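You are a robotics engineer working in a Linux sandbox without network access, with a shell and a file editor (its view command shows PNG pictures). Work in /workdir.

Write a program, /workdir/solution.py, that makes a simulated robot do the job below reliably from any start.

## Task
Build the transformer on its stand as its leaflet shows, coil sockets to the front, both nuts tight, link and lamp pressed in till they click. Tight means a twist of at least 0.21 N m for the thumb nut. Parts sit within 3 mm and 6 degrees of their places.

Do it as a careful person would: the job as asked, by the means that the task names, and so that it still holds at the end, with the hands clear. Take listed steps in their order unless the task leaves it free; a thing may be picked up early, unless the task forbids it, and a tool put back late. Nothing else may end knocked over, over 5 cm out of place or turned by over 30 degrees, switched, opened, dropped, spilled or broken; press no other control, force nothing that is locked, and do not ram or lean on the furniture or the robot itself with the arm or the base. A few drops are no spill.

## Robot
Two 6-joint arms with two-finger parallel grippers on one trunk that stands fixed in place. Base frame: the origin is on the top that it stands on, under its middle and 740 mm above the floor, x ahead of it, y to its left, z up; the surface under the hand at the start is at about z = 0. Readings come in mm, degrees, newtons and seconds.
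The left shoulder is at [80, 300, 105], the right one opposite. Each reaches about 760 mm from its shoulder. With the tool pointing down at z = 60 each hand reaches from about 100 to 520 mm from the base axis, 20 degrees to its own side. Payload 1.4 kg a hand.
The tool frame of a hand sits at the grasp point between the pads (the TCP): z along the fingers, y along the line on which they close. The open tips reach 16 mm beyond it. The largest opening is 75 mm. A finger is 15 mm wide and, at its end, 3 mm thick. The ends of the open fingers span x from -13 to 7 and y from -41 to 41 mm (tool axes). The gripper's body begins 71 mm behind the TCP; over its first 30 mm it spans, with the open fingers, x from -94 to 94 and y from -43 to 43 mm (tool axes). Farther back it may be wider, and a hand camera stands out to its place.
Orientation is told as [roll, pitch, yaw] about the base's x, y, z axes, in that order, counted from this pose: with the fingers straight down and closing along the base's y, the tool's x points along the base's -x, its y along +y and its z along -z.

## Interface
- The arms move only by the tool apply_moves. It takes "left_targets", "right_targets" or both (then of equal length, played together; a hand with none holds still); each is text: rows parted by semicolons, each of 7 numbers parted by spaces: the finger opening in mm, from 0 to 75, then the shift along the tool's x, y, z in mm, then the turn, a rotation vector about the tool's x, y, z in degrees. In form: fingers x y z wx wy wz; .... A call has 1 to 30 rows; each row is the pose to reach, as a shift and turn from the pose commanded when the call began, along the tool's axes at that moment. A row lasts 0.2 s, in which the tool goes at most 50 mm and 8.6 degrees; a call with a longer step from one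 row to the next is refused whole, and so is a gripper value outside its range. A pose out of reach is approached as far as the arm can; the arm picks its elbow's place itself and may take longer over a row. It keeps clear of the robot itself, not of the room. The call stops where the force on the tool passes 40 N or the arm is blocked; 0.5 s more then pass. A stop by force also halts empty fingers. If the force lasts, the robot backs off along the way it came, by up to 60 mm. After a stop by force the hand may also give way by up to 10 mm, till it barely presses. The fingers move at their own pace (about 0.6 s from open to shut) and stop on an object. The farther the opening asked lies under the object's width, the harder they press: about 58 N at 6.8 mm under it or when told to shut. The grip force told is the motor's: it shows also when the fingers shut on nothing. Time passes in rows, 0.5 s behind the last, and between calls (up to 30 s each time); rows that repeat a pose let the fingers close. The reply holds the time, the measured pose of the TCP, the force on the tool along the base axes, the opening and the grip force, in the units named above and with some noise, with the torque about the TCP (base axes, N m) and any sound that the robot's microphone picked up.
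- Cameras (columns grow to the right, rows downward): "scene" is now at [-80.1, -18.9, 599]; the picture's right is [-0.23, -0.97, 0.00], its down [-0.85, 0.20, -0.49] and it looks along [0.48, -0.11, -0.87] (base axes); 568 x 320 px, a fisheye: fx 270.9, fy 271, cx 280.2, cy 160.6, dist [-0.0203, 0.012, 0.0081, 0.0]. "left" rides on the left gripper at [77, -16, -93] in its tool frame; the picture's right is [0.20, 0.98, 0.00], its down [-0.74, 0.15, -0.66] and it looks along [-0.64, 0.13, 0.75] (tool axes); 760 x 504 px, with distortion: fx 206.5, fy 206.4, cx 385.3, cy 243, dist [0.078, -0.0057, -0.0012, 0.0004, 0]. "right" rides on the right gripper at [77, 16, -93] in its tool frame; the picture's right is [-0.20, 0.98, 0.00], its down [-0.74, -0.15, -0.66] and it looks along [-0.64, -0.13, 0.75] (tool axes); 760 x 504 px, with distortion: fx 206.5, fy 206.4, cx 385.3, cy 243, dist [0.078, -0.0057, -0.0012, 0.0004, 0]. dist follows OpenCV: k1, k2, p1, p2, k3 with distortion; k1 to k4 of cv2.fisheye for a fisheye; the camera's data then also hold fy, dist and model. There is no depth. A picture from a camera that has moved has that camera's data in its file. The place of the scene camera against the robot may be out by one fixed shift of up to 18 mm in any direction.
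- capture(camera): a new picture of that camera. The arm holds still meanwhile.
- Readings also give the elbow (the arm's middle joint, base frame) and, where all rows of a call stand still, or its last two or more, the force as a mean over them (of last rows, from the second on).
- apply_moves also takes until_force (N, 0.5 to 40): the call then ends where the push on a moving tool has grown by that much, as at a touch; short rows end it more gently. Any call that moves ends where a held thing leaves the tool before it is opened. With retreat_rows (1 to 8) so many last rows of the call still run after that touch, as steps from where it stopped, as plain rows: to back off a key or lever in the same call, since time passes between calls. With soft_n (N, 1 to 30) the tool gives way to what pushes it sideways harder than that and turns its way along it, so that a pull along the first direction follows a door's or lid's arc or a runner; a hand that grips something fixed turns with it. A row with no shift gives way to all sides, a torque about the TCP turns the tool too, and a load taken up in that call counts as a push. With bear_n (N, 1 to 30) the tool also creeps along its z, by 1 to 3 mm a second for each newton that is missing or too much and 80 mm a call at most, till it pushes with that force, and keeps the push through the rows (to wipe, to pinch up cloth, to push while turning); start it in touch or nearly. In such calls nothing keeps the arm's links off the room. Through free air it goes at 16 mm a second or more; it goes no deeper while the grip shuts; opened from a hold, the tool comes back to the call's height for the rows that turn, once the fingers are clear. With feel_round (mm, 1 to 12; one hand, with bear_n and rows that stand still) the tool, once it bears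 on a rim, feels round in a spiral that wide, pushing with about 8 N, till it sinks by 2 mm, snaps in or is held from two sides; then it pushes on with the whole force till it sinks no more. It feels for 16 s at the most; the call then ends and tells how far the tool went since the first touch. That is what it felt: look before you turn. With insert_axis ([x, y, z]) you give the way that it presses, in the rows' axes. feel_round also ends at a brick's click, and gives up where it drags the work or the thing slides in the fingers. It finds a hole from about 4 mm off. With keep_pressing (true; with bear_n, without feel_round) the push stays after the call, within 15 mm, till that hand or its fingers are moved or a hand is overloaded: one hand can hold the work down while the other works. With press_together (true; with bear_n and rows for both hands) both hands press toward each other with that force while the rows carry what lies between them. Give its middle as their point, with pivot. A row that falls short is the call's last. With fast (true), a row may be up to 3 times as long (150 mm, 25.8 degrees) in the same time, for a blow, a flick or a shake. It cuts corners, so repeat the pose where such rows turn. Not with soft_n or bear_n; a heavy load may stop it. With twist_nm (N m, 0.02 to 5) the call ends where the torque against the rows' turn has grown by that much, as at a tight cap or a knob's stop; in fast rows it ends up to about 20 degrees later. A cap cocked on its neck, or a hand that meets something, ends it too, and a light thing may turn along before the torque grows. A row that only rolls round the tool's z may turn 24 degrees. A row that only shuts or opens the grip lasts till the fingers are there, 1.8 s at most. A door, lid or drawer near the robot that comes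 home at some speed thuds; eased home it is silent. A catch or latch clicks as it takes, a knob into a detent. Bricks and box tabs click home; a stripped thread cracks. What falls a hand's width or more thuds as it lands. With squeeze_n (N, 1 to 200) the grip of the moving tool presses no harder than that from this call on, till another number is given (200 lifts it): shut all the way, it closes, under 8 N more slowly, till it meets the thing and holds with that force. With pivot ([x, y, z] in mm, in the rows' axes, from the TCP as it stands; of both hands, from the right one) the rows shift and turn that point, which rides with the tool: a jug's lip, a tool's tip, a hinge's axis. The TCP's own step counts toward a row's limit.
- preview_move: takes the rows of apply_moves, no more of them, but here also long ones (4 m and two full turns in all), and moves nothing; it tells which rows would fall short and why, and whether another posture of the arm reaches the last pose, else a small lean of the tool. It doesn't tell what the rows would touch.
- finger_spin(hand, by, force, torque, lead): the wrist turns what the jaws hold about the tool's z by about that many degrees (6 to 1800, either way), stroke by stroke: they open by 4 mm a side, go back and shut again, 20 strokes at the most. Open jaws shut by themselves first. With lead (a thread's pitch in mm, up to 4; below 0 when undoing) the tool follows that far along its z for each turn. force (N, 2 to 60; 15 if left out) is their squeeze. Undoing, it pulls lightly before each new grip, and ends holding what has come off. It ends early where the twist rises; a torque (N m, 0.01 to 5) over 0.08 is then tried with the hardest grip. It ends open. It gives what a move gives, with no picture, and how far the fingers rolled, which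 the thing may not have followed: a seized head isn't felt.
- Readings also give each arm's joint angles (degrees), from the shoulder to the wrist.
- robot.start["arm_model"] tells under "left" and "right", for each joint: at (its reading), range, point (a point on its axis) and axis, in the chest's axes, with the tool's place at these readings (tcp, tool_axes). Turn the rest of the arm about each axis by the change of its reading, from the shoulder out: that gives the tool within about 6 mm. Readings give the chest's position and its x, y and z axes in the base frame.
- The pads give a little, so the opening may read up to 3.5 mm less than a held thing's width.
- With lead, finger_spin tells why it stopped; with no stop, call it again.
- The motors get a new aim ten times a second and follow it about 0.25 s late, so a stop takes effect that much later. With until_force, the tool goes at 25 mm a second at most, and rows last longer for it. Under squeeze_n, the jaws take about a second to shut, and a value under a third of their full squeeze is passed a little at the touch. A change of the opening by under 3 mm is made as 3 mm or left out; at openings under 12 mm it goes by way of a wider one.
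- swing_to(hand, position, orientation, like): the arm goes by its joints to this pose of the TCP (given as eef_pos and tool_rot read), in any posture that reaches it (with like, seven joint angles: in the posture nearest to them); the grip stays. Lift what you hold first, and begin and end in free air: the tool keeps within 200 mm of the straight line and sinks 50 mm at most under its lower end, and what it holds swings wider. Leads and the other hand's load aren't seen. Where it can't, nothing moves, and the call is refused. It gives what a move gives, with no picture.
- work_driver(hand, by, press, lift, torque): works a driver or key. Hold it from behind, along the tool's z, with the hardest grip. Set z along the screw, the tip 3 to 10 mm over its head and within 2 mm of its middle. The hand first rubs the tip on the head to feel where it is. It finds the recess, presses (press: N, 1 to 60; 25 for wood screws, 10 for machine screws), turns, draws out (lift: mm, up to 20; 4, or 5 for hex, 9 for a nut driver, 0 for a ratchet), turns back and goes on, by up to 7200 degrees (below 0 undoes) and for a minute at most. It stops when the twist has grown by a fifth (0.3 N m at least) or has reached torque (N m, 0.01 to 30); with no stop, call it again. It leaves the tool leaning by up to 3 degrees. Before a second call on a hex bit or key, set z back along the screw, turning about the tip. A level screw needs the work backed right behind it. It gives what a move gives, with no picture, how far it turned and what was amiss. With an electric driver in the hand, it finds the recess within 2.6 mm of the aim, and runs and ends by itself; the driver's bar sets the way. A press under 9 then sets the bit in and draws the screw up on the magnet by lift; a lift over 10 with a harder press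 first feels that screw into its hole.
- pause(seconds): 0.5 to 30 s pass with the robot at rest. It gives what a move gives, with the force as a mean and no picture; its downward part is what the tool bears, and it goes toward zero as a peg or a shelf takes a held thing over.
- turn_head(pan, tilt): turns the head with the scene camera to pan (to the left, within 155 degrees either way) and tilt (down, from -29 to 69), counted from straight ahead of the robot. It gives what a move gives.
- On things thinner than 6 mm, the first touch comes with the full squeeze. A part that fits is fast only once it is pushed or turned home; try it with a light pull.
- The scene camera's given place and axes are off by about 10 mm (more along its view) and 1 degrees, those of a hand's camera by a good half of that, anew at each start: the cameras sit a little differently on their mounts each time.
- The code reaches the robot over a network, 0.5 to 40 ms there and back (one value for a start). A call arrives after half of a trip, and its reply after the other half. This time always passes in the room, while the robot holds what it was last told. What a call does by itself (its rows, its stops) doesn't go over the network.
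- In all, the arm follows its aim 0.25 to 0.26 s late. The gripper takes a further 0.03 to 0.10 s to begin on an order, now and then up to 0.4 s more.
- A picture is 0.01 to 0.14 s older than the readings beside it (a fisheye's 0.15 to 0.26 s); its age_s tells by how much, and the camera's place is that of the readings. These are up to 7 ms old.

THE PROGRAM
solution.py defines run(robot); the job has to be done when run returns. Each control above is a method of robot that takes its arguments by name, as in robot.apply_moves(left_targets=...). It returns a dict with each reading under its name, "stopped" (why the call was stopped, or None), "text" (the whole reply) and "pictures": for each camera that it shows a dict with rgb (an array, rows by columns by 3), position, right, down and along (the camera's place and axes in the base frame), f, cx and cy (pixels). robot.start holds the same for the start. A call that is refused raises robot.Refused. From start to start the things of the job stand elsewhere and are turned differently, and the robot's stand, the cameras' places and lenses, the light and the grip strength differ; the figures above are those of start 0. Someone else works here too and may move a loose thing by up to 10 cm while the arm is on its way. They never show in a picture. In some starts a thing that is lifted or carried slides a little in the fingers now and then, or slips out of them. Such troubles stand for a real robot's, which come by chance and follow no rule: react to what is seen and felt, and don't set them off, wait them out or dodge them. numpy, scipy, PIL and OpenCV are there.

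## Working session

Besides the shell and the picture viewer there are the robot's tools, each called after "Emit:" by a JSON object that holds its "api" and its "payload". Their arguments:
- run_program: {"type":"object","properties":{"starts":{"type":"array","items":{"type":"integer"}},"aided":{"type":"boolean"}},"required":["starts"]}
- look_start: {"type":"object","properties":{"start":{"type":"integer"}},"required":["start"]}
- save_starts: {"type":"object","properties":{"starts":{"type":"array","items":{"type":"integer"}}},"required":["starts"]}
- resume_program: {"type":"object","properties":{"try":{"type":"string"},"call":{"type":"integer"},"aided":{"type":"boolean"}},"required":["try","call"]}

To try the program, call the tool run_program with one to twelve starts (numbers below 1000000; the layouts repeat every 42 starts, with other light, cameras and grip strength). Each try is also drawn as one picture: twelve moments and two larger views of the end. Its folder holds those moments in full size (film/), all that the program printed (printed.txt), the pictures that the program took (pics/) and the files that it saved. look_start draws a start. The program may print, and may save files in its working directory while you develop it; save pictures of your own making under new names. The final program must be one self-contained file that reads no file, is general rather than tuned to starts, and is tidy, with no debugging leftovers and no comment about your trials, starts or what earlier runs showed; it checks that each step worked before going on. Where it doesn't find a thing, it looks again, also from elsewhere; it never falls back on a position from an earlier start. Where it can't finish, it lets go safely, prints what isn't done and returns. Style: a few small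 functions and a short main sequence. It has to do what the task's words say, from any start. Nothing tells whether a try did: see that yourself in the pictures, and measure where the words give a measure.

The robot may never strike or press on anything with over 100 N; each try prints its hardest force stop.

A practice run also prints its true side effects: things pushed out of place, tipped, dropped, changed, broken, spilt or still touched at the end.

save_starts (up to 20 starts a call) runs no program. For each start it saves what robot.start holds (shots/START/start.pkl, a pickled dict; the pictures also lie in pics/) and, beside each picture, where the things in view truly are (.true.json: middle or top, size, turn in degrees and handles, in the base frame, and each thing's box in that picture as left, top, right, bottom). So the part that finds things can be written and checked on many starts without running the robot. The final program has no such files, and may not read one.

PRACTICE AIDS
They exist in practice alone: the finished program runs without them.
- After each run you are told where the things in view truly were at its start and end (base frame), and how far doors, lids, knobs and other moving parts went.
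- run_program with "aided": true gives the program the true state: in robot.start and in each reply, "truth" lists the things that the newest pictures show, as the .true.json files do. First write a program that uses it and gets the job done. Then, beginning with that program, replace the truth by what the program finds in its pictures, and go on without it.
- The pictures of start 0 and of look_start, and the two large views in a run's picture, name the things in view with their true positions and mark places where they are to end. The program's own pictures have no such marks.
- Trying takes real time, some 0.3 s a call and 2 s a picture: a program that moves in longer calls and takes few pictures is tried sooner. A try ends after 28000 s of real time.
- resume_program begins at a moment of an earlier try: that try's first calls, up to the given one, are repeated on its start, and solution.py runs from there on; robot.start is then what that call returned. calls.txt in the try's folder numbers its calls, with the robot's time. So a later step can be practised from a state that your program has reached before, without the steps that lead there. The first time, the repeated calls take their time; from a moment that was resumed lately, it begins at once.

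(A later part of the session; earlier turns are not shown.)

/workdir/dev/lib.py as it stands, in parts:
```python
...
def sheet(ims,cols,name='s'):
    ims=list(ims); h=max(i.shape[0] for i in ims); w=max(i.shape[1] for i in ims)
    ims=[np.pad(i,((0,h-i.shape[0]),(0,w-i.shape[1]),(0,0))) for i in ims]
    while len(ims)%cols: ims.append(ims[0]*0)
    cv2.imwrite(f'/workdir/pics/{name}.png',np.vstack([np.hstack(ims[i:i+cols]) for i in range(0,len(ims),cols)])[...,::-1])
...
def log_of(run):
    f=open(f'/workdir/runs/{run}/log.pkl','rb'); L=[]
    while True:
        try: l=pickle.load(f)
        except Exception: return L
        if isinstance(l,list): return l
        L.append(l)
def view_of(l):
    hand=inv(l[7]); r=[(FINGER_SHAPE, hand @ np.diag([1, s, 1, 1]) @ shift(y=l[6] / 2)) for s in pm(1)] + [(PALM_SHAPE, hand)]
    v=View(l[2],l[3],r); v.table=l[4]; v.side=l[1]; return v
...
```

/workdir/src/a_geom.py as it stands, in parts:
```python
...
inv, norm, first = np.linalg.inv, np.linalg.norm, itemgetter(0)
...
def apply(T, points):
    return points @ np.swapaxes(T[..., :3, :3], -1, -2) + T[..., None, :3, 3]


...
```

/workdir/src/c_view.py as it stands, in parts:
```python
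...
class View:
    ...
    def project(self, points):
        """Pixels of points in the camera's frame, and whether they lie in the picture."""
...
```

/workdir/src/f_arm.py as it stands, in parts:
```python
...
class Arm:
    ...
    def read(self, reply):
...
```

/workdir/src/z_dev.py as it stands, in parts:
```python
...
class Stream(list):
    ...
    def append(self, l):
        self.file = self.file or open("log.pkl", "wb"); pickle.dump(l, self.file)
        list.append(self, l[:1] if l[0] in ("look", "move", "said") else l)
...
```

Emit:
{"api": "run_program", "payload": {"starts": [100,101,103,106,107,108,109,110,111,112,113,115], "aided": true}}

```text
start 100: the program ran to its end; ended at 1623 s after 864 calls; force stops 0; side effects: none; picture: runs/036_start100/film.png
truly, at the start (base frame, mm): iron core middle [476.0, 199.0, 35.0], turned 104.0 degrees; red coil middle [225.0, -205.0, 23.0], turned -72.0 degrees; blue coil middle [135.0, -17.0, 23.0], turned 160.0 degrees; iron yoke middle [478.0, -271.0, 10.0], turned -85.0 degrees; clamp bar middle [449.0, 12.0, 6.0], turned -60.0 degrees; thumb nut middle [274.0, 167.0, 8.0], turned -115.0 degrees; thumb nut middle [252.0, -300.0, 8.0], turned -54.0 degrees; yellow bridging link middle [313.0, -288.0, 6.0], turned 112.0 degrees; white lamp block middle [548.0, -331.0, 8.0], turned 13.0 degrees; green patch lead middle [368.0, 267.0, 3.0]; small beech holder middle [380.0, -255.0, 10.0], turned -90.0 degrees; red patch lead middle [368.0, 345.0, 3.0]; green banana plug middle [261.0, 287.0, 6.0], turned -90.0 degrees; red banana plug middle [261.0, 325.0, 6.0], turned -90.0 degrees; green banana plug middle [261.0, 247.0, 6.0], turned -90.0 degrees; zero keycap middle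 [391.0, -441.0, 7.0], turned -120.0 degrees
truly, at the end (base frame, mm): iron core middle [335.0, -70.0, 51.0], turned 90.0 degrees; red coil middle [325.0, -35.0, 59.0], turned -90.0 degrees; blue coil middle [325.0, -105.0, 59.0], turned -90.0 degrees; iron yoke middle [334.0, -70.0, 96.0], turned 90.0 degrees; clamp bar middle [335.0, -70.0, 112.0], turned -90.0 degrees; thumb nut middle [335.0, 6.0, 125.0], turned -157.0 degrees; thumb nut middle [335.0, -146.0, 125.0], turned -119.0 degrees; yellow bridging link middle [300.0, -35.0, 63.0], turned 91.0 degrees; white lamp block middle [300.0, -105.0, 70.0], turned 88.0 degrees; three keycap middle [234.0, -494.0, 7.0], turned -67.0 degrees; five keycap middle [235.0, -441.0, 7.0], turned -114.0 degrees; equals keycap middle [288.0, -496.0, 7.0], turned -62.0 degrees; minus keycap middle [288.0, -438.0, 7.0], turned -70.0 degrees; six keycap middle [338.0, -496.0, 7.0], turned -94.0 degrees; seven keycap middle [337.0, -438.0, 7.0], turned -69.0 degrees; kit calculator case middle [340.0, -630.0, 18.0], turned -90.0 degrees
lamp 0.49x10
The transformer is built.
core[ 0.5 0.2 -0.2] red[-0.6 0.8 0.4] blue[ 0.3 -0.4 0.4] yoke[-0.5 0.2 -0. ] clamp[0.1 0. 0.5] left[ 0.1 -0.2 -0.1] right[ 0.2 0.1 -0.1] link[-0.3 0.5 -1.3] lamp[ 0. -0.7 -1.6] [0, 0, 0, 1, 0, 0, 0, 0, 0] 156/0.2 90/0.13 6/0.45 60/0.52 4/0.5 4/0.45
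cpu 409 rss 415

start 101: the program ran to its end; ended at 1523 s after 961 calls; force stops 0; side effects: none; picture: runs/036_start101/film.png
truly, at the start (base frame, mm): iron core middle [344.0, 198.0, 35.0], turned 132.0 degrees; red coil middle [311.0, -229.0, 23.0], turned 9.0 degrees; blue coil middle [207.0, 107.0, 23.0], turned -90.0 degrees; iron yoke middle [473.0, -234.0, 10.0], turned 145.0 degrees; clamp bar middle [473.0, -80.0, 6.0], turned -80.0 degrees; thumb nut middle [324.0, 74.0, 8.0], turned -7.0 degrees; thumb nut middle [172.0, -234.0, 8.0], turned 37.0 degrees; yellow bridging link middle [381.0, -220.0, 24.0], turned -92.0 degrees; white lamp block middle [144.0, -1.0, 8.0], turned 68.0 degrees; green patch lead middle [368.0, 267.0, 3.0]; small beech holder middle [380.0, -251.0, 10.0], turned -92.0 degrees; red patch lead middle [368.0, 345.0, 3.0]; green banana plug middle [261.0, 287.0, 6.0], turned -90.0 degrees; red banana plug middle [261.0, 325.0, 6.0], turned -90.0 degrees; green banana plug middle [261.0, 247.0, 6.0], turned -90.0 degrees; red banana plug middle [261.0, 365.0, 6.0], turned -90.0 degrees
truly, at the end (base frame, mm): iron core middle [335.0, -70.0, 51.0], turned 89.0 degrees; red coil middle [325.0, -35.0, 59.0], turned -91.0 degrees; blue coil middle [324.0, -105.0, 59.0], turned -90.0 degrees; iron yoke middle [335.0, -68.0, 96.0], turned -90.0 degrees; clamp bar middle [336.0, -71.0, 112.0], turned -90.0 degrees; thumb nut middle [335.0, 6.0, 125.0], turned 14.0 degrees; thumb nut middle [335.0, -146.0, 125.0], turned -85.0 degrees; yellow bridging link middle [300.0, -35.0, 63.0], turned -89.0 degrees; white lamp block middle [300.0, -105.0, 70.0], turned 90.0 degrees; three keycap middle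 [234.0, -494.0, 7.0], turned -67.0 degrees; five keycap middle [235.0, -441.0, 7.0], turned -114.0 degrees; equals keycap middle [288.0, -496.0, 7.0], turned -62.0 degrees; minus keycap middle [288.0, -438.0, 7.0], turned -70.0 degrees; six keycap middle [338.0, -496.0, 7.0], turned -94.0 degrees; seven keycap middle [337.0, -438.0, 7.0], turned -69.0 degrees; kit calculator case middle [340.0, -630.0, 18.0], turned -90.0 degrees

Mishap: the core is not to be seen in the fingers.
Mishap: the yoke is not seen to sit in its place.
Mishap: the clamp bar is not where it was.
The transformer is built.
core[-0. -0.4 -0.1] red[0.4 0.1 0.3] blue[-0.4 -0.5 0.3] yoke[-1.9 -3.6 -0.3] yoke[-0.4 1.5 -0.2] clamp[ 0.4 -0.4 -0.2] left[ 0.1 -0.2 0.1] right[ 0.3 -0.1 0.2] link[-4.5 0.8 -0.9] lamp[ 3.4 -1.7 -2.1] [0, 0, 0, 0, 0, 0, 0, 0, 0, 0] 240/0.16 72/0.15 4/0.5 74/0.51 6/0.63 2/0.57
cpu 278 rss 514

start 103: the program ran to its end; ended at 1242 s after 756 calls; force stops 0; side effects: none; picture: runs/036_start103/film.png
truly, at the start (base frame, mm): iron core middle [475.0, 88.0, 35.0], turned -174.0 degrees; red coil middle [224.0, -292.0, 23.0], turned -103.0 degrees; blue coil middle [212.0, -42.0, 23.0], turned -34.0 degrees; iron yoke middle [451.0, -456.0, 10.0], turned 32.0 degrees; clamp bar middle [471.0, -212.0, 6.0], turned -77.0 degrees; thumb nut middle [420.0, -5.0, 8.0], turned 124.0 degrees; yellow bridging link middle [362.0, -312.0, 24.0], turned -81.0 degrees; white lamp block middle [105.0, -130.0, 8.0], turned 39.0 degrees; small beech holder middle [367.0, -343.0, 10.0], turned -81.0 degrees; red patch lead middle [368.0, 245.0, 3.0]; green patch lead middle [368.0, 167.0, 3.0]; red banana plug middle [261.0, 265.0, 6.0], turned -90.0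 degrees; red banana plug middle [261.0, 225.0, 6.0], turned -90.0 degrees; green banana plug middle [261.0, 187.0, 6.0], turned -90.0 degrees; green banana plug middle [261.0, 147.0, 6.0], turned -90.0 degrees; transformer leaflet middle [619.0, -222.0, 133.0], turned -89.0 degrees
truly, at the end (base frame, mm): iron core middle [335.0, -170.0, 51.0], turned 90.0 degrees; red coil middle [325.0, -135.0, 59.0], turned -90.0 degrees; blue coil middle [325.0, -205.0, 59.0], turned -90.0 degrees; iron yoke middle [335.0, -170.0, 96.0], turned 90.0 degrees; clamp bar middle [335.0, -170.0, 112.0], turned 91.0 degrees; thumb nut middle [335.0, -94.0, 125.0], turned 114.0 degrees; thumb nut middle [335.0, -246.0, 125.0], turned 138.0 degrees; yellow bridging link middle [301.0, -135.0, 64.0], turned -90.0 degrees; white lamp block middle [300.0, -206.0, 70.0], turned 89.0 degrees; five keycap middle [235.0, -541.0, 7.0], turned -114.0 degrees; three keycap middle [234.0, -594.0, 7.0], turned -67.0 degrees; minus keycap middle [288.0, -538.0, 7.0], turned -70.0 degrees; equals keycap middle [288.0, -596.0, 7.0], turned -62.0 degrees; seven keycap middle [337.0, -538.0, 7.0], turned -69.0 degrees; six keycap middle [338.0, -596.0, 7.0], turned -94.0 degrees; zero keycap middle [391.0, -541.0, 7.0], turned -120.0 degrees

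Mishap: the lamp is not seen to sit in its place.
The transformer is built.
core[ 0.3 -0.6 -0.1] red[ 0.3 -0.1 0.3] blue[ 0. -0.2 0.3] yoke[ 0.1 0.6 -0. ] clamp[-0.1 -0.9 -0.2] left[-0.1 -0.3 -0. ] right[-0.2 -0. -0. ] link[-3.4 0.7 -0.8] lamp[-0.9 -1.6 -0.1] [0, 0, 0, 0, 0, 0, 0, 0, 0] 132/0.14 36/0.17 14/0.46 18/0.45 6/0.61 8/0.46
cpu 223 rss 399

start 106: the program ran to its end; ended at 1271 s after 739 calls; force stops 0; side effects: none; picture: runs/036_start106/film.png
truly, at the start (base frame, mm): iron core middle [471.0, -18.0, 35.0], turned 40.0 degrees; red coil middle [244.0, -241.0, 23.0], turned -96.0 degrees; blue coil middle [211.0, 119.0, 23.0], turned -41.0 degrees; iron yoke middle [503.0, -306.0, 10.0], turned -154.0 degrees; clamp bar middle [457.0, -166.0, 6.0], turned -104.0 degrees; thumb nut middle [415.0, 61.0, 8.0], turned -168.0 degrees; thumb nut middle [158.0, -245.0, 8.0], turned 60.0 degrees; yellow bridging link middle [323.0, -214.0, 6.0], turned -89.0 degrees; white lamp block middle [130.0, -66.0, 8.0], turned -173.0 degrees; green patch lead middle [368.0, 267.0, 3.0]; small beech holder middle [361.0, -258.0, 10.0], turned -99.0 degrees; red patch lead middle [368.0, 345.0, 3.0]; green banana plug middle [261.0, 287.0, 6.0], turned -90.0 degrees; red banana plug middle [261.0, 325.0, 6.0], turned -90.0 degrees; green banana plug middle [261.0, 247.0, 6.0], turned -90.0 degrees; zero keycap middle [391.0, -441.0, 7.0], turned -120.0 degrees
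truly, at the end (base frame, mm): iron core middle [335.0, -70.0, 51.0], turned 90.0 degrees; red coil middle [324.0, -35.0, 59.0], turned -90.0 degrees; blue coil middle [324.0, -105.0, 59.0], turned -90.0 degrees; iron yoke middle [334.0, -71.0, 96.0], turned -89.0 degrees; clamp bar middle [336.0, -70.0, 112.0], turned -90.0 degrees; thumb nut middle [335.0, 6.0, 125.0], turned -157.0 degrees; thumb nut middle [335.0, -146.0, 125.0], turned -180.0 degrees; yellow bridging link middle [300.0, -34.0, 63.0], turned 90.0 degrees; white lamp block middle [299.0, -105.0, 70.0], turned 90.0 degrees; three keycap middle [234.0, -494.0, 7.0], turned -67.0 degrees; five keycap middle [235.0, -441.0, 7.0], turned -114.0 degrees; equals keycap middle [288.0, -496.0, 7.0], turned -62.0 degrees; minus keycap middle [288.0, -438.0, 7.0], turned -70.0 degrees; six keycap middle [338.0, -496.0, 7.0], turned -94.0 degrees; red banana plug middle [261.0, 365.0, 6.0], turned -90.0 degrees; kit calculator case middle [340.0, -630.0, 18.0], turned -90.0 degrees

The transformer is built.
core[ 0.2 0.2 -0.5] red[-0.8 1.3 0.2] blue[-0.2 -0.2 0.5] yoke[-1.1 -0.6 -0. ] clamp[ 0.6 -0.  0.5] left[-0.  0.4 -0.1] right[-0.2 0.1 0. ] link[-0.2 0.1 -0. ] lamp[-1.4 0.6 -0.2] [0, 0, 0, 0, 0, 0, 0, 0, 0] 150/0.13 90/0.2 8/0.5 42/0.46 4/0.55 8/0.58
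cpu 215 rss 393

start 107: the program ran to its end; ended at 1363 s after 779 calls; force stops 0; side effects: none; picture: runs/036_start107/film.png
truly, at the start (base frame, mm): iron core middle [247.0, 174.0, 35.0], turned -171.0 degrees; red coil middle [285.0, -214.0, 23.0], turned -91.0 degrees; blue coil middle [240.0, 75.0, 23.0], turned -173.0 degrees; iron yoke middle [484.0, -285.0, 10.0], turned -72.0 degrees; clamp bar middle [456.0, 109.0, 6.0], turned -58.0 degrees; thumb nut middle [476.0, -39.0, 8.0], turned 78.0 degrees; thumb nut middle [192.0, -193.0, 8.0], turned 45.0 degrees; yellow bridging link middle [413.0, -243.0, 24.0], turned -103.0 degrees; white lamp block middle [167.0, 37.0, 8.0], turned 86.0 degrees; green patch lead middle [368.0, 267.0, 3.0]; small beech holder middle [406.0, -273.0, 10.0], turned -103.0 degrees; red patch lead middle [368.0, 345.0, 3.0]; green banana plug middle [261.0, 287.0, 6.0], turned -90.0 degrees; red banana plug middle [261.0, 325.0, 6.0], turned -90.0 degrees; green banana plug middle [261.0, 247.0, 6.0], turned -90.0 degrees; red banana plug middle [261.0, 365.0, 6.0], turned -90.0 degrees
truly, at the end (base frame, mm): iron core middle [335.0, -70.0, 51.0], turned -90.0 degrees; red coil middle [324.0, -34.0, 59.0], turned -90.0 degrees; blue coil middle [324.0, -105.0, 59.0], turned -90.0 degrees; iron yoke middle [337.0, -69.0, 96.0], turned 90.0 degrees; clamp bar middle [335.0, -70.0, 112.0], turned -90.0 degrees; thumb nut middle [335.0, 6.0, 125.0], turned 69.0 degrees; thumb nut middle [335.0, -146.0, 125.0], turned 77.0 degrees; yellow bridging link middle [300.0, -34.0, 63.0], turned -89.0 degrees; white lamp block middle [299.0, -105.0, 70.0], turned 89.0 degrees; three keycap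 middle [234.0, -494.0, 7.0], turned -67.0 degrees; five keycap middle [235.0, -441.0, 7.0], turned -114.0 degrees; equals keycap middle [288.0, -496.0, 7.0], turned -62.0 degrees; minus keycap middle [288.0, -438.0, 7.0], turned -70.0 degrees; red banana plug middle [261.0, 365.0, 6.0], turned -90.0 degrees; six keycap middle [338.0, -496.0, 7.0], turned -94.0 degrees; kit calculator case middle [340.0, -630.0, 18.0], turned -90.0 degrees
core 0.21x3
The transformer is built.
core[-0.3 0.5 -0. ] red[0.2 0.5 0.1] blue[ 0.4 -0.5 -0.1] yoke[1.4 0.3 0.1] clamp[-0.6 0.3 0.3] left[0.2 0.3 0.1] right[-0.2 -0.2 -0. ] link[-3.  0.5 -0.8] lamp[ 2.9 -1.5 -2.1] [0, 0, 0, 1, 0, 0, 0, 0, 0] 84/0.17 78/0.19 4/0.46 60/0.47 4/0.59 6/0.48
cpu 251 rss 408

start 108: the program ran to its end; ended at 1406 s after 774 calls; force stops 0; side effects: none; picture: runs/036_start108/film.png
truly, at the start (base frame, mm): iron core middle [371.0, 197.0, 35.0], turned 20.0 degrees; red coil middle [260.0, -215.0, 23.0], turned -50.0 degrees; blue coil middle [270.0, 115.0, 23.0], turned 166.0 degrees; iron yoke middle [459.0, -264.0, 10.0], turned 92.0 degrees; clamp bar middle [143.0, -9.0, 6.0], turned 59.0 degrees; thumb nut middle [423.0, 72.0, 8.0], turned 75.0 degrees; thumb nut middle [267.0, -291.0, 8.0], turned 83.0 degrees; yellow bridging link middle [354.0, -255.0, 24.0], turned -98.0 degrees; white lamp block middle [454.0, -117.0, 8.0], turned 136.0 degrees; green patch lead middle [368.0, 267.0, 3.0]; small beech holder middle [349.0, -286.0, 10.0], turned -98.0 degrees; red patch lead middle [368.0, 345.0, 3.0]; green banana plug middle [261.0, 287.0, 6.0], turned -90.0 degrees; red banana plug middle [261.0, 325.0, 6.0], turned -90.0 degrees; green banana plug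 middle [261.0, 247.0, 6.0], turned -90.0 degrees; red banana plug middle [261.0, 365.0, 6.0], turned -90.0 degrees
truly, at the end (base frame, mm): iron core middle [335.0, -70.0, 51.0], turned 89.0 degrees; red coil middle [325.0, -35.0, 59.0], turned -91.0 degrees; blue coil middle [324.0, -105.0, 59.0], turned -91.0 degrees; iron yoke middle [335.0, -72.0, 96.0], turned 90.0 degrees; clamp bar middle [335.0, -70.0, 112.0], turned 90.0 degrees; thumb nut middle [335.0, 6.0, 125.0], turned 36.0 degrees; thumb nut middle [335.0, -146.0, 125.0], turned 117.0 degrees; yellow bridging link middle [300.0, -35.0, 63.0], turned -90.0 degrees; white lamp block middle [299.0, -105.0, 70.0], turned 89.0 degrees; three keycap middle [234.0, -494.0, 7.0], turned -67.0 degrees; five keycap middle [235.0, -441.0, 7.0], turned -114.0 degrees; equals keycap middle [288.0, -496.0, 7.0], turned -62.0 degrees; minus keycap middle [288.0, -438.0, 7.0], turned -70.0 degrees; six keycap middle [338.0, -496.0, 7.0], turned -94.0 degrees; kit calculator case middle [340.0, -630.0, 18.0], turned -90.0 degrees; red banana plug middle [261.0, 365.0, 6.0], turned -90.0 degrees
core 0.57x5
Mishap: the lamp is not seen to sit in its place.
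The transformer is built.
core[ 0.1 -0.2 -0.2] red[0.2 0.4 0.2] blue[0.7 0.4 0.4] yoke[-0.1 -0.8 -0.3] clamp[ 0.1 -0.1 0.4] left[-0.1 0.6 0.1] right[0.3 0.3 0. ] link[-2.4 1.1 -0.8] lamp[-2.5 -3.2 -0.5] [0, 0, 0, 0, 0, 0, 0, 0, 0] 234/0.14 78/0.17 8/0.47 48/0.48 4/0.48 6/0.51
cpu 276 rss 397

start 109: the program ran to its end; ended at 1382 s after 858 calls; force stops 0; side effects: none; picture: runs/036_start109/film.png
truly, at the start (base frame, mm): iron core middle [428.0, 186.0, 35.0], turned 175.0 degrees; red coil middle [289.0, -218.0, 23.0], turned 30.0 degrees; blue coil middle [164.0, -17.0, 23.0], turned 145.0 degrees; iron yoke middle [379.0, -363.0, 10.0], turned 46.0 degrees; clamp bar middle [448.0, 5.0, 6.0], turned 107.0 degrees; thumb nut middle [320.0, 112.0, 8.0], turned -34.0 degrees; thumb nut middle [251.0, -298.0, 8.0], turned 123.0 degrees; yellow bridging link middle [443.0, -222.0, 24.0], turned -66.0 degrees; white lamp block middle [162.0, -145.0, 8.0], turned -114.0 degrees; green patch lead middle [368.0, 267.0, 3.0]; red patch lead middle [368.0, 345.0, 3.0]; small beech holder middle [455.0, -250.0, 10.0], turned -66.0 degrees; green banana plug middle [261.0, 287.0, 6.0], turned -90.0 degrees; red banana plug middle [261.0, 325.0, 6.0], turned -90.0 degrees; green banana plug middle [261.0, 247.0, 6.0], turned -90.0 degrees; red banana plug middle [261.0, 365.0, 6.0], turned -90.0 degrees
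truly, at the end (base frame, mm): iron core middle [335.0, -70.0, 51.0], turned 90.0 degrees; red coil middle [324.0, -35.0, 59.0], turned -90.0 degrees; blue coil middle [325.0, -105.0, 59.0], turned -90.0 degrees; iron yoke middle [335.0, -71.0, 96.0], turned 90.0 degrees; clamp bar middle [335.0, -71.0, 112.0], turned 90.0 degrees; thumb nut middle [335.0, -146.0, 125.0], turned -93.0 degrees; thumb nut middle [335.0, 6.0, 125.0], turned -176.0 degrees; yellow bridging link middle [300.0, -35.0, 63.0], turned -89.0 degrees; white lamp block middle [300.0, -105.0, 70.0], turned 90.0 degrees; three keycap middle [234.0, -494.0, 7.0], turned -67.0 degrees; five keycap middle [235.0, -441.0, 7.0], turned -114.0 degrees; equals keycap middle [288.0, -496.0, 7.0], turned -62.0 degrees; minus keycap middle [288.0, -438.0, 7.0], turned -70.0 degrees; six keycap middle [338.0, -496.0, 7.0], turned -94.0 degrees; seven keycap middle [337.0, -438.0, 7.0], turned -69.0 degrees; kit calculator case middle [340.0, -630.0, 18.0], turned -90.0 degrees

Mishap: the lamp is not seen to sit in its place.
The transformer is built.
core[ 0.1 -0.1 -0.1] red[0.5 0.3 0.5] blue[0.5 0.2 0.3] yoke[ 0.1 -0.7 0.1] clamp[-0.1 -0.8 0.1] left[-0.1 -0.2 0.1] right[ 0.2 -0.3 0. ] link[-3.8 1.1 -1.7] lamp[-1.2 -0.1 -0.1] [0, 0, 0, 0, 0, 0, 0, 0, 1] 150/0.2 96/0.19 6/0.52 40/0.49 4/0.45 6/0.47
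cpu 220 rss 508

start 110: the program ran to its end; ended at 1392 s after 832 calls; force stops 0; side effects: none; picture: runs/036_start110/film.png
truly, at the start (base frame, mm): iron core middle [179.0, -141.0, 35.0], turned 70.0 degrees; red coil middle [241.0, -330.0, 23.0], turned -88.0 degrees; blue coil middle [237.0, 36.0, 23.0], turned 7.0 degrees; iron yoke middle [459.0, -433.0, 10.0], turned 52.0 degrees; clamp bar middle [455.0, -125.0, 6.0], turned -75.0 degrees; thumb nut middle [409.0, 71.0, 8.0], turned 165.0 degrees; thumb nut middle [259.0, -390.0, 8.0], turned -163.0 degrees; yellow bridging link middle [317.0, -306.0, 6.0], turned -68.0 degrees; white lamp block middle [314.0, -407.0, 8.0], turned -142.0 degrees; small beech holder middle [380.0, -355.0, 10.0], turned -90.0 degrees; red patch lead middle [368.0, 245.0, 3.0]; green patch lead middle [368.0, 167.0, 3.0]; red banana plug middle [261.0, 265.0, 6.0], turned -90.0 degrees; red banana plug middle [261.0, 225.0, 6.0], turned -90.0 degrees; green banana plug middle [261.0, 187.0, 6.0], turned -90.0 degrees; green banana plug middle [261.0, 147.0, 6.0], turned -90.0 degrees
truly, at the end (base frame, mm): iron core middle [335.0, -170.0, 51.0], turned 90.0 degrees; red coil middle [325.0, -135.0, 59.0], turned -90.0 degrees; blue coil middle [325.0, -205.0, 59.0], turned -90.0 degrees; iron yoke middle [336.0, -169.0, 96.0], turned 90.0 degrees; clamp bar middle [336.0, -170.0, 112.0], turned -90.0 degrees; thumb nut middle [335.0, -246.0, 125.0], turned 93.0 degrees; thumb nut middle [335.0, -94.0, 125.0], turned 162.0 degrees; yellow bridging link middle [300.0, -135.0, 63.0], turned 92.0 degrees; white lamp block middle [300.0, -205.0, 70.0], turned 88.0 degrees; five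 keycap middle [235.0, -541.0, 7.0], turned -114.0 degrees; three keycap middle [234.0, -594.0, 7.0], turned -67.0 degrees; minus keycap middle [288.0, -538.0, 7.0], turned -70.0 degrees; equals keycap middle [288.0, -596.0, 7.0], turned -62.0 degrees; seven keycap middle [337.0, -538.0, 7.0], turned -69.0 degrees; six keycap middle [338.0, -596.0, 7.0], turned -94.0 degrees; zero keycap middle [391.0, -541.0, 7.0], turned -120.0 degrees

Mishap: the right arm was stopped: stopped in row 5 (right hand): the held thing left the tool; the commanded pose is now the measured one.
The transformer is built.
core[ 0.3 0.3 -0.1] red[0.4 0.2 0.3] blue[-0.1 -0.5 0. ] yoke[0.4 1. 0. ] clamp[ 0.3 -1.1 0.1] left[-0.1 -0.7 -0.1] right[-0.6 -0. -0. ] link[ 2.1 0.4 -1.3] lamp[-0.5 -0.5 -1. ] [0, 0, 0, 0, 0, 1, 0, 0, 0] 84/0.23 84/0.16 4/0.53 60/0.49 4/0.58 6/0.48
cpu 246 rss 405

start 111: the program ran to its end; ended at 1392 s after 782 calls; force stops 0; side effects: none; picture: runs/036_start111/film.png
truly, at the start (base frame, mm): iron core middle [242.0, 175.0, 35.0], turned 126.0 degrees; red coil middle [184.0, -86.0, 23.0], turned -122.0 degrees; blue coil middle [250.0, 78.0, 23.0], turned -113.0 degrees; iron yoke middle [471.0, -249.0, 10.0], turned 82.0 degrees; clamp bar middle [444.0, 61.0, 6.0], turned -61.0 degrees; thumb nut middle [340.0, 85.0, 8.0], turned 113.0 degrees; thumb nut middle [134.0, -186.0, 8.0], turned 151.0 degrees; yellow bridging link middle [388.0, -230.0, 24.0], turned -75.0 degrees; white lamp block middle [452.0, -149.0, 8.0], turned 169.0 degrees; small beech holder middle [396.0, -260.0, 10.0], turned -75.0 degrees; green patch lead middle [368.0, 267.0, 3.0]; red patch lead middle [368.0, 345.0, 3.0]; green banana plug middle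 [261.0, 287.0, 6.0], turned -90.0 degrees; red banana plug middle [261.0, 325.0, 6.0], turned -90.0 degrees; green banana plug middle [261.0, 247.0, 6.0], turned -90.0 degrees; zero keycap middle [391.0, -441.0, 7.0], turned -120.0 degrees
truly, at the end (base frame, mm): iron core middle [335.0, -70.0, 51.0], turned 90.0 degrees; red coil middle [324.0, -35.0, 59.0], turned -90.0 degrees; blue coil middle [324.0, -105.0, 59.0], turned -90.0 degrees; iron yoke middle [335.0, -71.0, 96.0], turned 90.0 degrees; clamp bar middle [335.0, -69.0, 112.0], turned -90.0 degrees; thumb nut middle [335.0, 6.0, 125.0], turned 40.0 degrees; thumb nut middle [335.0, -146.0, 125.0], turned -120.0 degrees; yellow bridging link middle [299.0, -35.0, 63.0], turned -89.0 degrees; white lamp block middle [300.0, -106.0, 70.0], turned 90.0 degrees; three keycap middle [234.0, -494.0, 7.0], turned -67.0 degrees; five keycap middle [235.0, -441.0, 7.0], turned -114.0 degrees; equals keycap middle [288.0, -496.0, 7.0], turned -62.0 degrees; minus keycap middle [288.0, -438.0, 7.0], turned -70.0 degrees; six keycap middle [338.0, -496.0, 7.0], turned -94.0 degrees; kit calculator case middle [340.0, -630.0, 18.0], turned -90.0 degrees; red banana plug middle [261.0, 365.0, 6.0], turned -90.0 degrees

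Mishap: the yoke is not where it was.
The transformer is built.
core[ 0.2 -0.1 -0.4] red[-0.2 0.7 0. ] blue[-0.7 -0.3 0.5] yoke[ 0.2 -0.2 0.1] clamp[0.1 0.5 0.4] left[-0.2 0.2 0.2] right[-0.1 -0.1 0. ] link[-2.3 0.2 -1.2] lamp[ 1.1 0.2 -1.2] [0, 0, 0, 0, 0, 0, 0, 1, 0] 60/0.13 48/0.15 12/0.57 26/0.56 6/0.51 6/0.45
cpu 242 rss 387

start 112: the program ran to its end; ended at 1284 s after 815 calls; force stops 0; side effects: none; picture: runs/036_start112/film.png
truly, at the start (base frame, mm): iron core middle [286.0, 175.0, 35.0], turned 179.0 degrees; red coil middle [253.0, -214.0, 23.0], turned -101.0 degrees; blue coil middle [198.0, 95.0, 23.0], turned -71.0 degrees; iron yoke middle [311.0, -304.0, 10.0], turned -70.0 degrees; clamp bar middle [464.0, 111.0, 6.0], turned -87.0 degrees; thumb nut middle [467.0, -20.0, 8.0], turned 63.0 degrees; thumb nut middle [243.0, -286.0, 8.0], turned -15.0 degrees; yellow bridging link middle [481.0, -199.0, 24.0], turned -89.0 degrees; white lamp block middle [147.0, -100.0, 8.0], turned 42.0 degrees; green patch lead middle [368.0, 267.0, 3.0]; red patch lead middle [368.0, 345.0, 3.0]; small beech holder middle [481.0, -230.0, 10.0], turned -89.0 degrees; green banana plug middle [261.0, 287.0, 6.0], turned -90.0 degrees; red banana plug middle [261.0, 325.0, 6.0], turned -90.0 degrees; green banana plug middle [261.0, 247.0, 6.0], turned -90.0 degrees; zero keycap middle [391.0, -441.0, 7.0], turned -120.0 degrees
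truly, at the end (base frame, mm): iron core middle [335.0, -70.0, 51.0], turned -90.0 degrees; red coil middle [325.0, -35.0, 59.0], turned -90.0 degrees; blue coil middle [324.0, -105.0, 59.0], turned -90.0 degrees; iron yoke middle [335.0, -70.0, 96.0], turned 90.0 degrees; clamp bar middle [335.0, -69.0, 112.0], turned -90.0 degrees; thumb nut middle [335.0, 6.0, 125.0], turned 18.0 degrees; thumb nut middle [335.0, -146.0, 125.0], turned -125.0 degrees; yellow bridging link middle [300.0, -35.0, 63.0], turned -90.0 degrees; white lamp block middle [300.0, -105.0, 70.0], turned 89.0 degrees; three keycap middle [234.0, -494.0, 7.0], turned -67.0 degrees; five keycap middle [235.0, -441.0, 7.0], turned -114.0 degrees; equals keycap middle [288.0, -496.0, 7.0], turned -62.0 degrees; minus keycap middle [288.0, -438.0, 7.0], turned -70.0 degrees; six keycap middle [338.0, -496.0, 7.0], turned -94.0 degrees; seven keycap middle [337.0, -438.0, 7.0], turned -69.0 degrees; red banana plug middle [261.0, 365.0, 6.0], turned -90.0 degrees

The transformer is built.
core[ 0.4 -0.5 -0. ] red[-0.8 -0.1 -0. ] blue[ 0.3 -0.3 0.3] yoke[-0.2 0.3 -0.1] clamp[-0.2 0.8 0.5] left[ 0. -0.5 -0.2] right[-0.1 0.1 -0. ] link[-3.1 1. -0.6] lamp[ 3.1 -1.6 -2.2] [0, 0, 0, 0, 2, 0, 0, 0, 0] 240/0.14 84/0.15 4/0.51 58/0.45 4/0.52 4/0.47
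cpu 205 rss 382

start 113: the program ran to its end; ended at 1251 s after 796 calls; force stops 0; side effects: none; picture: runs/036_start113/film.png
truly, at the start (base frame, mm): iron core middle [292.0, 150.0, 35.0], turned 166.0 degrees; red coil middle [270.0, -260.0, 23.0], turned 76.0 degrees; blue coil middle [288.0, 66.0, 23.0], turned -160.0 degrees; iron yoke middle [419.0, -402.0, 10.0], turned 0.0 degrees; clamp bar middle [455.0, -177.0, 6.0], turned -73.0 degrees; thumb nut middle [400.0, 79.0, 8.0], turned -171.0 degrees; thumb nut middle [294.0, -337.0, 8.0], turned -73.0 degrees; yellow bridging link middle [366.0, -280.0, 24.0], turned -86.0 degrees; white lamp block middle [188.0, -195.0, 8.0], turned 143.0 degrees; small beech holder middle [369.0, -311.0, 10.0], turned -86.0 degrees; red patch lead middle [368.0, 295.0, 3.0]; green patch lead middle [368.0, 217.0, 3.0]; red banana plug middle [261.0, 315.0, 6.0], turned -90.0 degrees; red banana plug middle [261.0, 275.0, 6.0], turned -90.0 degrees; green banana plug middle [261.0, 237.0, 6.0], turned -90.0 degrees; green banana plug middle [261.0, 197.0, 6.0], turned -90.0 degrees
truly, at the end (base frame, mm): iron core middle [335.0, -120.0, 51.0], turned -89.0 degrees; red coil middle [324.0, -86.0, 59.0], turned -89.0 degrees; blue coil middle [325.0, -156.0, 59.0], turned -89.0 degrees; iron yoke middle [335.0, -120.0, 96.0], turned 90.0 degrees; clamp bar middle [336.0, -121.0, 112.0], turned -90.0 degrees; thumb nut middle [335.0, -44.0, 125.0], turned -170.0 degrees; thumb nut middle [335.0, -196.0, 125.0], turned -30.0 degrees; yellow bridging link middle [300.0, -86.0, 63.0], turned -89.0 degrees; white lamp block middle [300.0, -156.0, 70.0], turned 90.0 degrees; three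 keycap middle [234.0, -544.0, 7.0], turned -67.0 degrees; five keycap middle [235.0, -491.0, 7.0], turned -114.0 degrees; equals keycap middle [288.0, -546.0, 7.0], turned -62.0 degrees; minus keycap middle [288.0, -488.0, 7.0], turned -70.0 degrees; six keycap middle [338.0, -546.0, 7.0], turned -94.0 degrees; seven keycap middle [337.0, -488.0, 7.0], turned -69.0 degrees; two keycap middle [390.0, -547.0, 7.0], turned -66.0 degrees

Mishap: the lamp is not seen to sit in its place.
The transformer is built.
core[ 0.1 -0.3 -0.2] red[-0.6 -0.2 0.3] blue[ 0.4 -0.1 0.2] yoke[-0.1 0.2 -0.1] clamp[ 0.6 -0.2 0.1] left[ 0.1 -0.3 -0.1] right[-0.1 0.2 -0. ] link[-3.  1.5 -1. ] lamp[-2. -1.4 -0.3] [1, 0, 0, 0, 0, 0, 0, 0, 0] 84/0.17 66/0.19 6/0.46 86/0.48 6/0.59 4/0.52
cpu 204 rss 383

start 115: the program ran to its end; ended at 1512 s after 892 calls; force stops 0; side effects: none; picture: runs/036_start115/film.png
truly, at the start (base frame, mm): iron core middle [268.0, 191.0, 35.0], turned -4.0 degrees; red coil middle [198.0, -208.0, 23.0], turned 57.0 degrees; blue coil middle [166.0, 12.0, 23.0], turned -133.0 degrees; iron yoke middle [316.0, -354.0, 10.0], turned -101.0 degrees; clamp bar middle [471.0, -72.0, 6.0], turned -90.0 degrees; thumb nut middle [467.0, 51.0, 8.0], turned -100.0 degrees; thumb nut middle [292.0, -197.0, 8.0], turned 92.0 degrees; yellow bridging link middle [418.0, -215.0, 24.0], turned -88.0 degrees; white lamp block middle [413.0, -346.0, 8.0], turned -17.0 degrees; green patch lead middle [368.0, 267.0, 3.0]; small beech holder middle [419.0, -246.0, 10.0], turned -88.0 degrees; red patch lead middle [368.0, 345.0, 3.0]; green banana plug middle [261.0, 287.0, 6.0], turned -90.0 degrees; red banana plug middle [261.0, 325.0, 6.0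], turned -90.0 degrees; green banana plug middle [261.0, 247.0, 6.0], turned -90.0 degrees; red banana plug middle [261.0, 365.0, 6.0], turned -90.0 degrees
truly, at the end (base frame, mm): iron core middle [335.0, -70.0, 51.0], turned 90.0 degrees; red coil middle [324.0, -35.0, 59.0], turned -90.0 degrees; blue coil middle [324.0, -105.0, 59.0], turned -90.0 degrees; iron yoke middle [336.0, -69.0, 96.0], turned 90.0 degrees; clamp bar middle [336.0, -69.0, 112.0], turned -90.0 degrees; thumb nut middle [335.0, -146.0, 125.0], turned 167.0 degrees; thumb nut middle [335.0, 6.0, 125.0], turned 45.0 degrees; yellow bridging link middle [299.0, -35.0, 63.0], turned -90.0 degrees; white lamp block middle [300.0, -105.0, 70.0], turned 89.0 degrees; three keycap middle [234.0, -494.0, 7.0], turned -67.0 degrees; five keycap middle [235.0, -441.0, 7.0], turned -114.0 degrees; equals keycap middle [288.0, -496.0, 7.0], turned -62.0 degrees; minus keycap middle [288.0, -438.0, 7.0], turned -70.0 degrees; six keycap middle [338.0, -496.0, 7.0], turned -94.0 degrees; red banana plug middle [261.0, 365.0, 6.0], turned -90.0 degrees; kit calculator case middle [340.0, -630.0, 18.0], turned -90.0 degrees

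Mishap: the right arm was stopped: stopped in row 7 (right hand): the held thing left the tool; the commanded pose is now the measured one.
Mishap: the red coil is not where it was.
The transformer is built.
core[-0.4 -0.2 -0.2] red[ 0.2 0.1 -0.1] blue[ 0.2 -0.  0.6] yoke[0.4 0.5 0. ] clamp[0.4 0.2 0.8] left[ 0.2 -0.4 -0.2] right[ 0.1 -0.4 0.2] link[-1.7 1.2 -1. ] lamp[-1.  0.1 -1.9] [0, 0, 0, 0, 0, 0, 0, 2, 0] 156/0.3 30/0.13 10/0.46 104/0.45 4/0.46 6/0.49
cpu 261 rss 499
```

```bash
cd /workdir; ls runs/036_start103 runs/036_start103/pics | head -50; grep -n "pressing\|^press\|said\|seated link\|seated lamp" runs/036_start103/notes.txt | cut -c1-160
```

```text
runs/036_start103:
calls.txt
ck_blue.pkl
ck_clamp.pkl
ck_core.pkl
ck_lamp.pkl
ck_left.pkl
ck_link.pkl
ck_mishap737.pkl
ck_red.pkl
ck_right.pkl
ck_survey.pkl
ck_tight.pkl
ck_yoke.pkl
film
film.png
log.pkl
notes.txt
pics
printed.txt
prof
solution.py

runs/036_start103/pics:
000_left.json
000_left.png
000_right.json
000_right.png
000_scene.json
000_scene.png
004_right.json
004_right.png
008_right.json
008_right.png
011_right.json
011_right.png
015_right.json
015_right.png
018_right.json
018_right.png
021_right.json
021_right.png
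024_right.json
024_right.png
030_left.json
030_left.png
034_left.json
034_left.png
037_left.json
037_left.png
514:seated link [-3.44  0.67 -0.81 -0.19 -0.13  0.13]
515:pressing link 12.312757204785338 right 0.0 37.5
520:press 6 [-0.08 -0.66  0.83  0.04  0.11 -0.16] [-0.1, 2.1, 9.4]
521:press 9 [-0.22 -0.79  0.43  0.03  0.11 -0.04] [-3.4, -1.3, 8.9]
522:press 12 [ 0.2  -1.27  0.03 -0.05  0.1  -0.2 ] [-2.7, 0.0, 13.0]
523:press 15 [ 0.13 -1.49 -0.69 -0.05  0.2  -0.2 ] [-3.3, 0.0, 14.9]
524:said ['heard: snap']
525:press 18 [-0.86 -1.55 -3.28 -0.24  0.59 -0.02] [-2.7, 0.9, 18.0]
581:seated lamp [-0.86 -1.63 -0.12  0.13 -0.68  0.72]
582:pressing lamp 17.356451350950483 right -6.0 40.0
587:press 6 [ 1.13  0.49  0.13  0.27 -0.36 -0.35] [1.4, 1.2, 7.3]
588:press 9 [ 0.93  0.84 -0.39  0.27 -0.26 -0.15] [-1.3, 1.6, 7.8]
589:press 12 [ 0.77  0.63 -0.82  0.2  -0.16 -0.22] [-0.3, 0.9, 11.8]
590:press 15 [ 0.41  0.55 -2.46  0.14  0.05 -0.17] [-2.2, 2.0, 11.6]
591:press 18 [-0.13 -0.01 -4.04 -0.08  0.36 -0.3 ] [-1.0, 1.3, 15.8]
592:said ['heard: snap']
593:press 21 [-1.81 -0.53 -5.56  0.01  0.45 -0.27] [-2.9, 0.8, 16.8]
```

```bash
cd /workdir; cat > dev/l3.py <<'E'
exec(open('/workdir/dev/lib.py').read())
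ims=[]
for run in ('036_start103','036_start106'):
    L=[l for l in log_of(run) if l[0]=='look']
    for l in L[-2:]:
        V=view_of(l); link=[T for n,T in l[-1] if n=='link'][0]
        uv,ok=V.project(apply(inv(V.pose)@link,np.array([[0,0,15.]])))
        u,v=uv[0].astype(int); im=np.pad(V.picture['rgb'],((100,100),(100,100),(0,0)))[v:v+200,u:u+200]
        ims.append(cv2.resize(np.uint8(255*(im/255)**.7),None,fx=3,fy=3,interpolation=cv2.INTER_CUBIC)[::-1,::-1])
sheet(ims,2)
E
python dev/l3.py; ls runs/036_start103/film; tail -3 runs/036_start103/calls.txt | cut -c1-200
```

```text
00_0s.png
01_44s.png
02_104s.png
03_135s.png
04_233s.png
05_321s.png
06_407s.png
07_560s.png
08_689s.png
09_851s.png
10_1160s.png
11_1242s.png
754 1235.5 s apply_moves
755 1236.9 s apply_moves
756 1242.2 s apply_moves
```

View /workdir/pics/s.png

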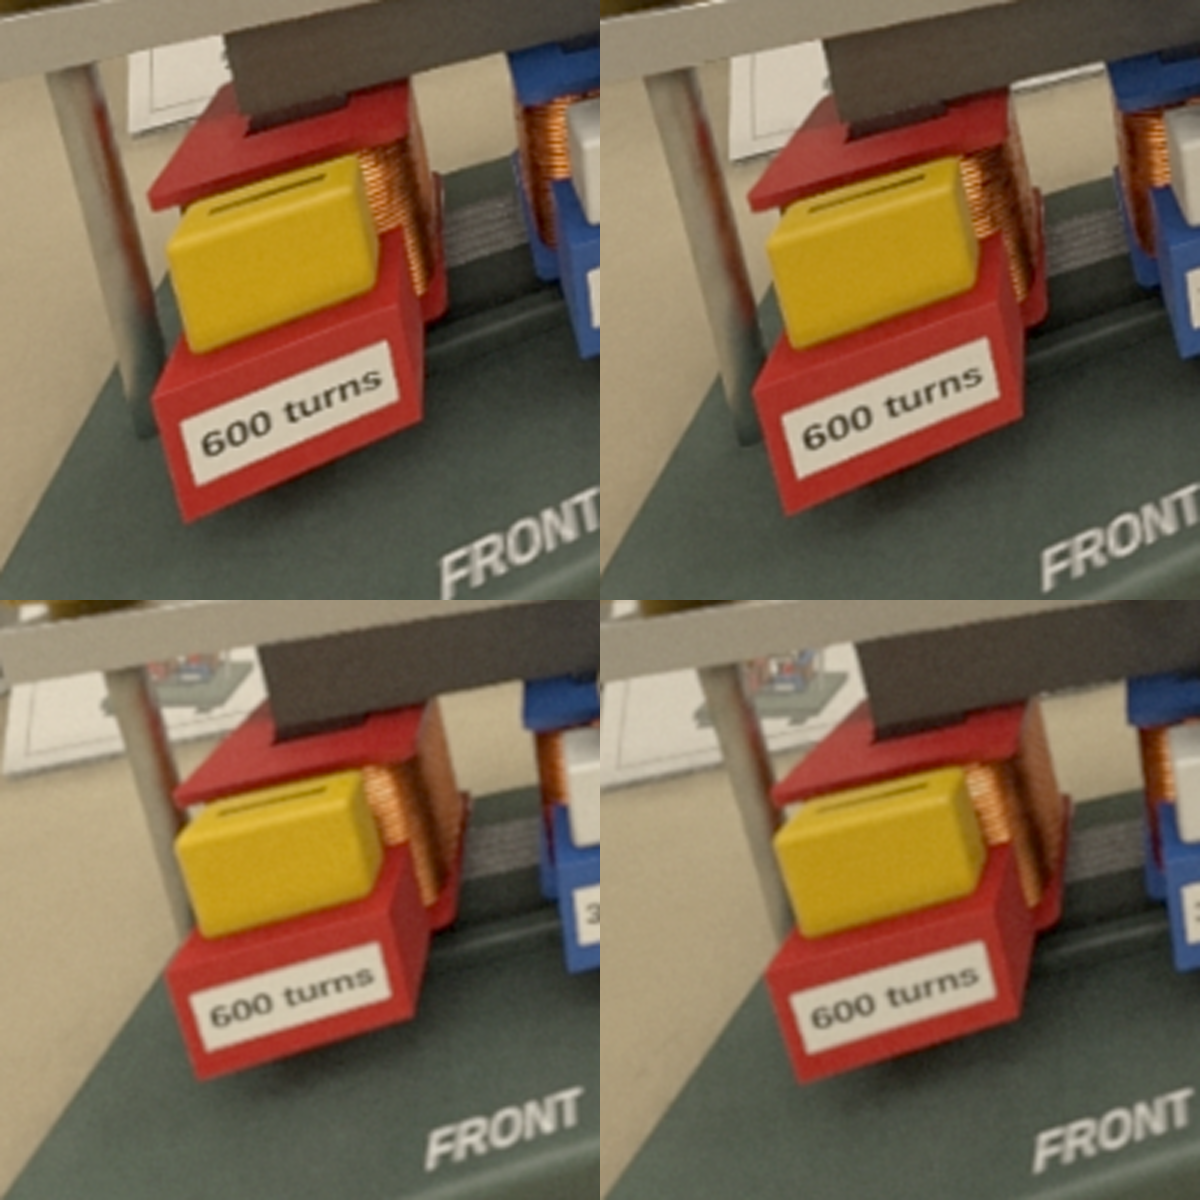

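```bash
cd /workdir; export OMP_NUM_THREADS=1 OPENBLAS_NUM_THREADS=1; cat dev/a6.py; cat runs/0{25,27,29,31,35,36}_start*/printed.txt | grep Mishap | sed 's/row [0-9]*/row N/' | cut -c1-110 | sort | uniq -c | sort -rn
```

```text
exec(open('/workdir/dev/lib.py').read())
import os
R=[]
for run in sorted(os.listdir('/workdir/runs')):
    if run[:3] not in ('025','027','029','031') or not os.path.exists(f'/workdir/runs/{run}/log.pkl'): continue
    L=log_of(run); rs=[]; name=None; out=[]
    for i,l in enumerate(L):
        if l[0]=='plan': name=l[1]
        if l[0]=='move':
            q=l[4]*MIRRORED[l[1]]; w=link_frames('right',q*[0,1,1,1,1,1])[5][:3,3]; rs.append(w[0]-60)
        if l[0]=='mishap' and 'left the tool' in l[1]:
            m=[x for x in L[:i] if x[0]=='move'][-1]
            f=[x for x in L[i:] if x[0] in('find','seated') and x[1]==name and (x[0]=='seated' or x[2]>.3)]
            p=[x for x in L[i:] if x[0]=='plan' and x[1]==name]
            out.append(f"{name}: from {m[7][:3,3].round()} -> {f[0][3].round() if f and f[0][0]=='find' else 'seated' if f else None} cost {p[0][2] if p else None}")
    print(run,round(min(rs)),*out,sep=' | ')
     20 Mishap: the lamp is not seen to sit in its place.
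     17 Mishap: the right arm was stopped: stopped in row N (right hand): the held thing left the tool; the commanded 
     12 Mishap: the right arm's move is out of reach.
      6 Mishap: the left arm has no clear way.
      6 Mishap: no hand can press on the lamp.
      5 Mishap: the red coil is not where it was.
      5 Mishap: the left arm was stopped: stopped in row N (left hand): the held thing left the tool; the commanded po
      5 Mishap: the blue coil is not where it was.
      4 Mishap: there is no room to put the yoke down.
      4 Mishap: the yoke is not seen to sit in its place.
      4 Mishap: the left nut is not where it was.
      3 Mishap: the yoke is not where it was.
      3 Mishap: the right nut is nowhere in sight.
      3 Mishap: the clamp bar is not where it was.
      3 Mishap: something is in the left hand's way.
      3 Mishap: no grip on the yoke is within reach.
      2 Mishap: the left arm's move is out of reach.
      2 Mishap: the core is not seen to sit in its place.
      1 Mishap: the right nut is not where it was.
      1 Mishap: the right arm's move is blocked.
      1 Mishap: the right arm was stopped: stopped in row N (right hand): the arm was blocked; the commanded pose is n
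      1 Mishap: the red coil does not go into its place.
      1 Mishap: the link is not seen to sit in its place.
      1 Mishap: the lamp is nowhere in sight.
      1 Mishap: the lamp does not click.
      1 Mishap: the fingers missed the right nut.
      1 Mishap: the core is not to be seen in the fingers.
      1 Mishap: the clamp bar is not to be seen in the fingers.
      1 Mishap: the clamp bar is not seen to sit in its place.
      1 Mishap: something is in the right hand's way.
```

```bash
cd /workdir; export OMP_NUM_THREADS=1 OPENBLAS_NUM_THREADS=1; cat > dev/a9.py <<'E'
exec(open('/workdir/dev/lib.py').read())
import os
for run in sorted(os.listdir('/workdir/runs')):
    if run[:3] not in ('025','027','029','031','035','036') or not os.path.exists(f'/workdir/runs/{run}/log.pkl'): continue
    if 'left the tool' not in open(f'/workdir/runs/{run}/printed.txt').read(): continue
    L=log_of(run); name=None
    for i,l in enumerate(L):
        if l[0]=='plan': name=l[1]
        if l[0]=='mishap' and 'left the tool' in l[1]:
            w=[j for j in range(i) if L[j][0]=='width'][-1]
            ms=[x for x in L[w-1:i] if x[0]=='move']; m=[x for x in L[:i] if x[0]=='move'][-1]; nx=[x for x in L[i:] if x[0]=='move'][0]
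            f=[x for x in L[i:] if x[0] in('find','seated') and x[1]==name and (x[0]=='seated' or x[2]>.25)]
            p=[x for x in L[i:] if x[0]=='plan' and x[1]==name]
            print(run,name,'moves',len(ms)-1,l[1].split('row ')[1][:2],'t %.1f'%(nx[9]['clock']-ms[0][9]['clock']),'last',m[7][:3,3].round(),'next',nx[7][:3,3].round(),'->',f[0][3].round() if f and f[0][0]=='find' else 'seated' if f else None,p[0][2] if p else None)
E
python dev/a9.py
```

```text
025_start18 core moves 0 7  t 4.0 last [401.  93.  61.] next [416. 108. 146.] -> [438.  84.  -0.] 31.0
025_start18 core moves 0 7  t 3.8 last [402.  91.  63.] next [416. 103. 154.] -> [428.  98.  10.] 31.0
025_start18 clamp bar moves 0 6  t 4.0 last [ 491. -254.   19.] next [ 487. -255.   61.] -> [ 492. -260.   -0.] 33.0
025_start33 red coil moves 0 6  t 4.3 last [ 199. -194.   54.] next [ 199. -200.  105.] -> [ 202. -188.    0.] 22.0
025_start4 right nut moves 1 5  t 6.8 last [ 293. -329.   68.] next [ 309. -298.   96.] -> [ 252. -313.   -0.] 18.0
025_start7 clamp bar moves 1 4  t 7.2 last [ 473. -319.   60.] next [ 442. -314.  113.] -> [ 471. -316.   -0.] 38.0
025_start7 lamp moves 1 5  t 10.8 last [ 236. -360.   70.] next [ 239. -350.  133.] -> [ 283. -457.    8.] 49.0
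027_start13 core moves 1 17 t 9.2 last [438. 191.  93.] next [318. -44. 337.] -> [208. -56.  10.] 37.0
027_start13 red coil moves 0 7  t 4.5 last [ 178. -206.   51.] next [ 178. -214.  102.] -> [ 179. -217.    0.] 29.0
027_start5 core moves 0 5  t 3.5 last [400. 225.  64.] next [417. 218. 121.] -> [403. 191.  -1.] 31.0
029_start20 left nut moves 0 5  t 3.7 last [310.  73.  17.] next [311.  71.  51.] -> [313.  76.   0.] 9.0
029_start27 yoke moves 0 6  t 3.4 last [ 472. -244.   19.] next [ 473. -243.   71.] -> [ 474. -243.    0.] 23.0
029_start27 left nut moves 1 6  t 7.4 last [333.  99.  61.] next [344.  72. 173.] -> [342.  60.  15.] 32.0
029_start29 left nut moves 0 6  t 3.7 last [386.  89.  18.] next [386.  89.  57.] -> [378.  28.   0.] 9.0
031_start53 yoke moves 0 6  t 3.7 last [ 397. -286.   19.] next [ 402. -285.   59.] -> [ 398. -284.   -0.] 22.0
031_start53 yoke moves 1 3  t 5.9 last [ 396. -285.   60.] next [ 383. -267.  118.] -> [ 447. -332.   -0.] 33.0
031_start53 yoke moves 1 5  t 6.3 last [ 444. -341.   62.] next [ 425. -276.  125.] -> [ 459. -305.   -0.] inf
031_start72 yoke moves 0 6  t 3.4 last [ 458. -339.   18.] next [ 459. -339.   66.] -> [ 459. -340.   -0.] 17.0
035_start82 red coil moves 0 5  t 3.4 last [ 191. -307.   47.] next [ 194. -315.   91.] -> [ 191. -316.   -0.] 53.0
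035_start82 red coil moves 0 7  t 4.2 last [ 192. -316.   43.] next [ 186. -316.   92.] -> [ 178. -316.    0.] 40.0
036_start110 clamp bar moves 0 5  t 3.7 last [ 452. -124.   17.] next [ 450. -124.   53.] -> [ 449. -120.   -0.] 37.0
036_start115 core moves 0 7  t 3.9 last [241. 184.  61.] next [248. 202. 138.] -> [276. 182.   0.] 25.0
```

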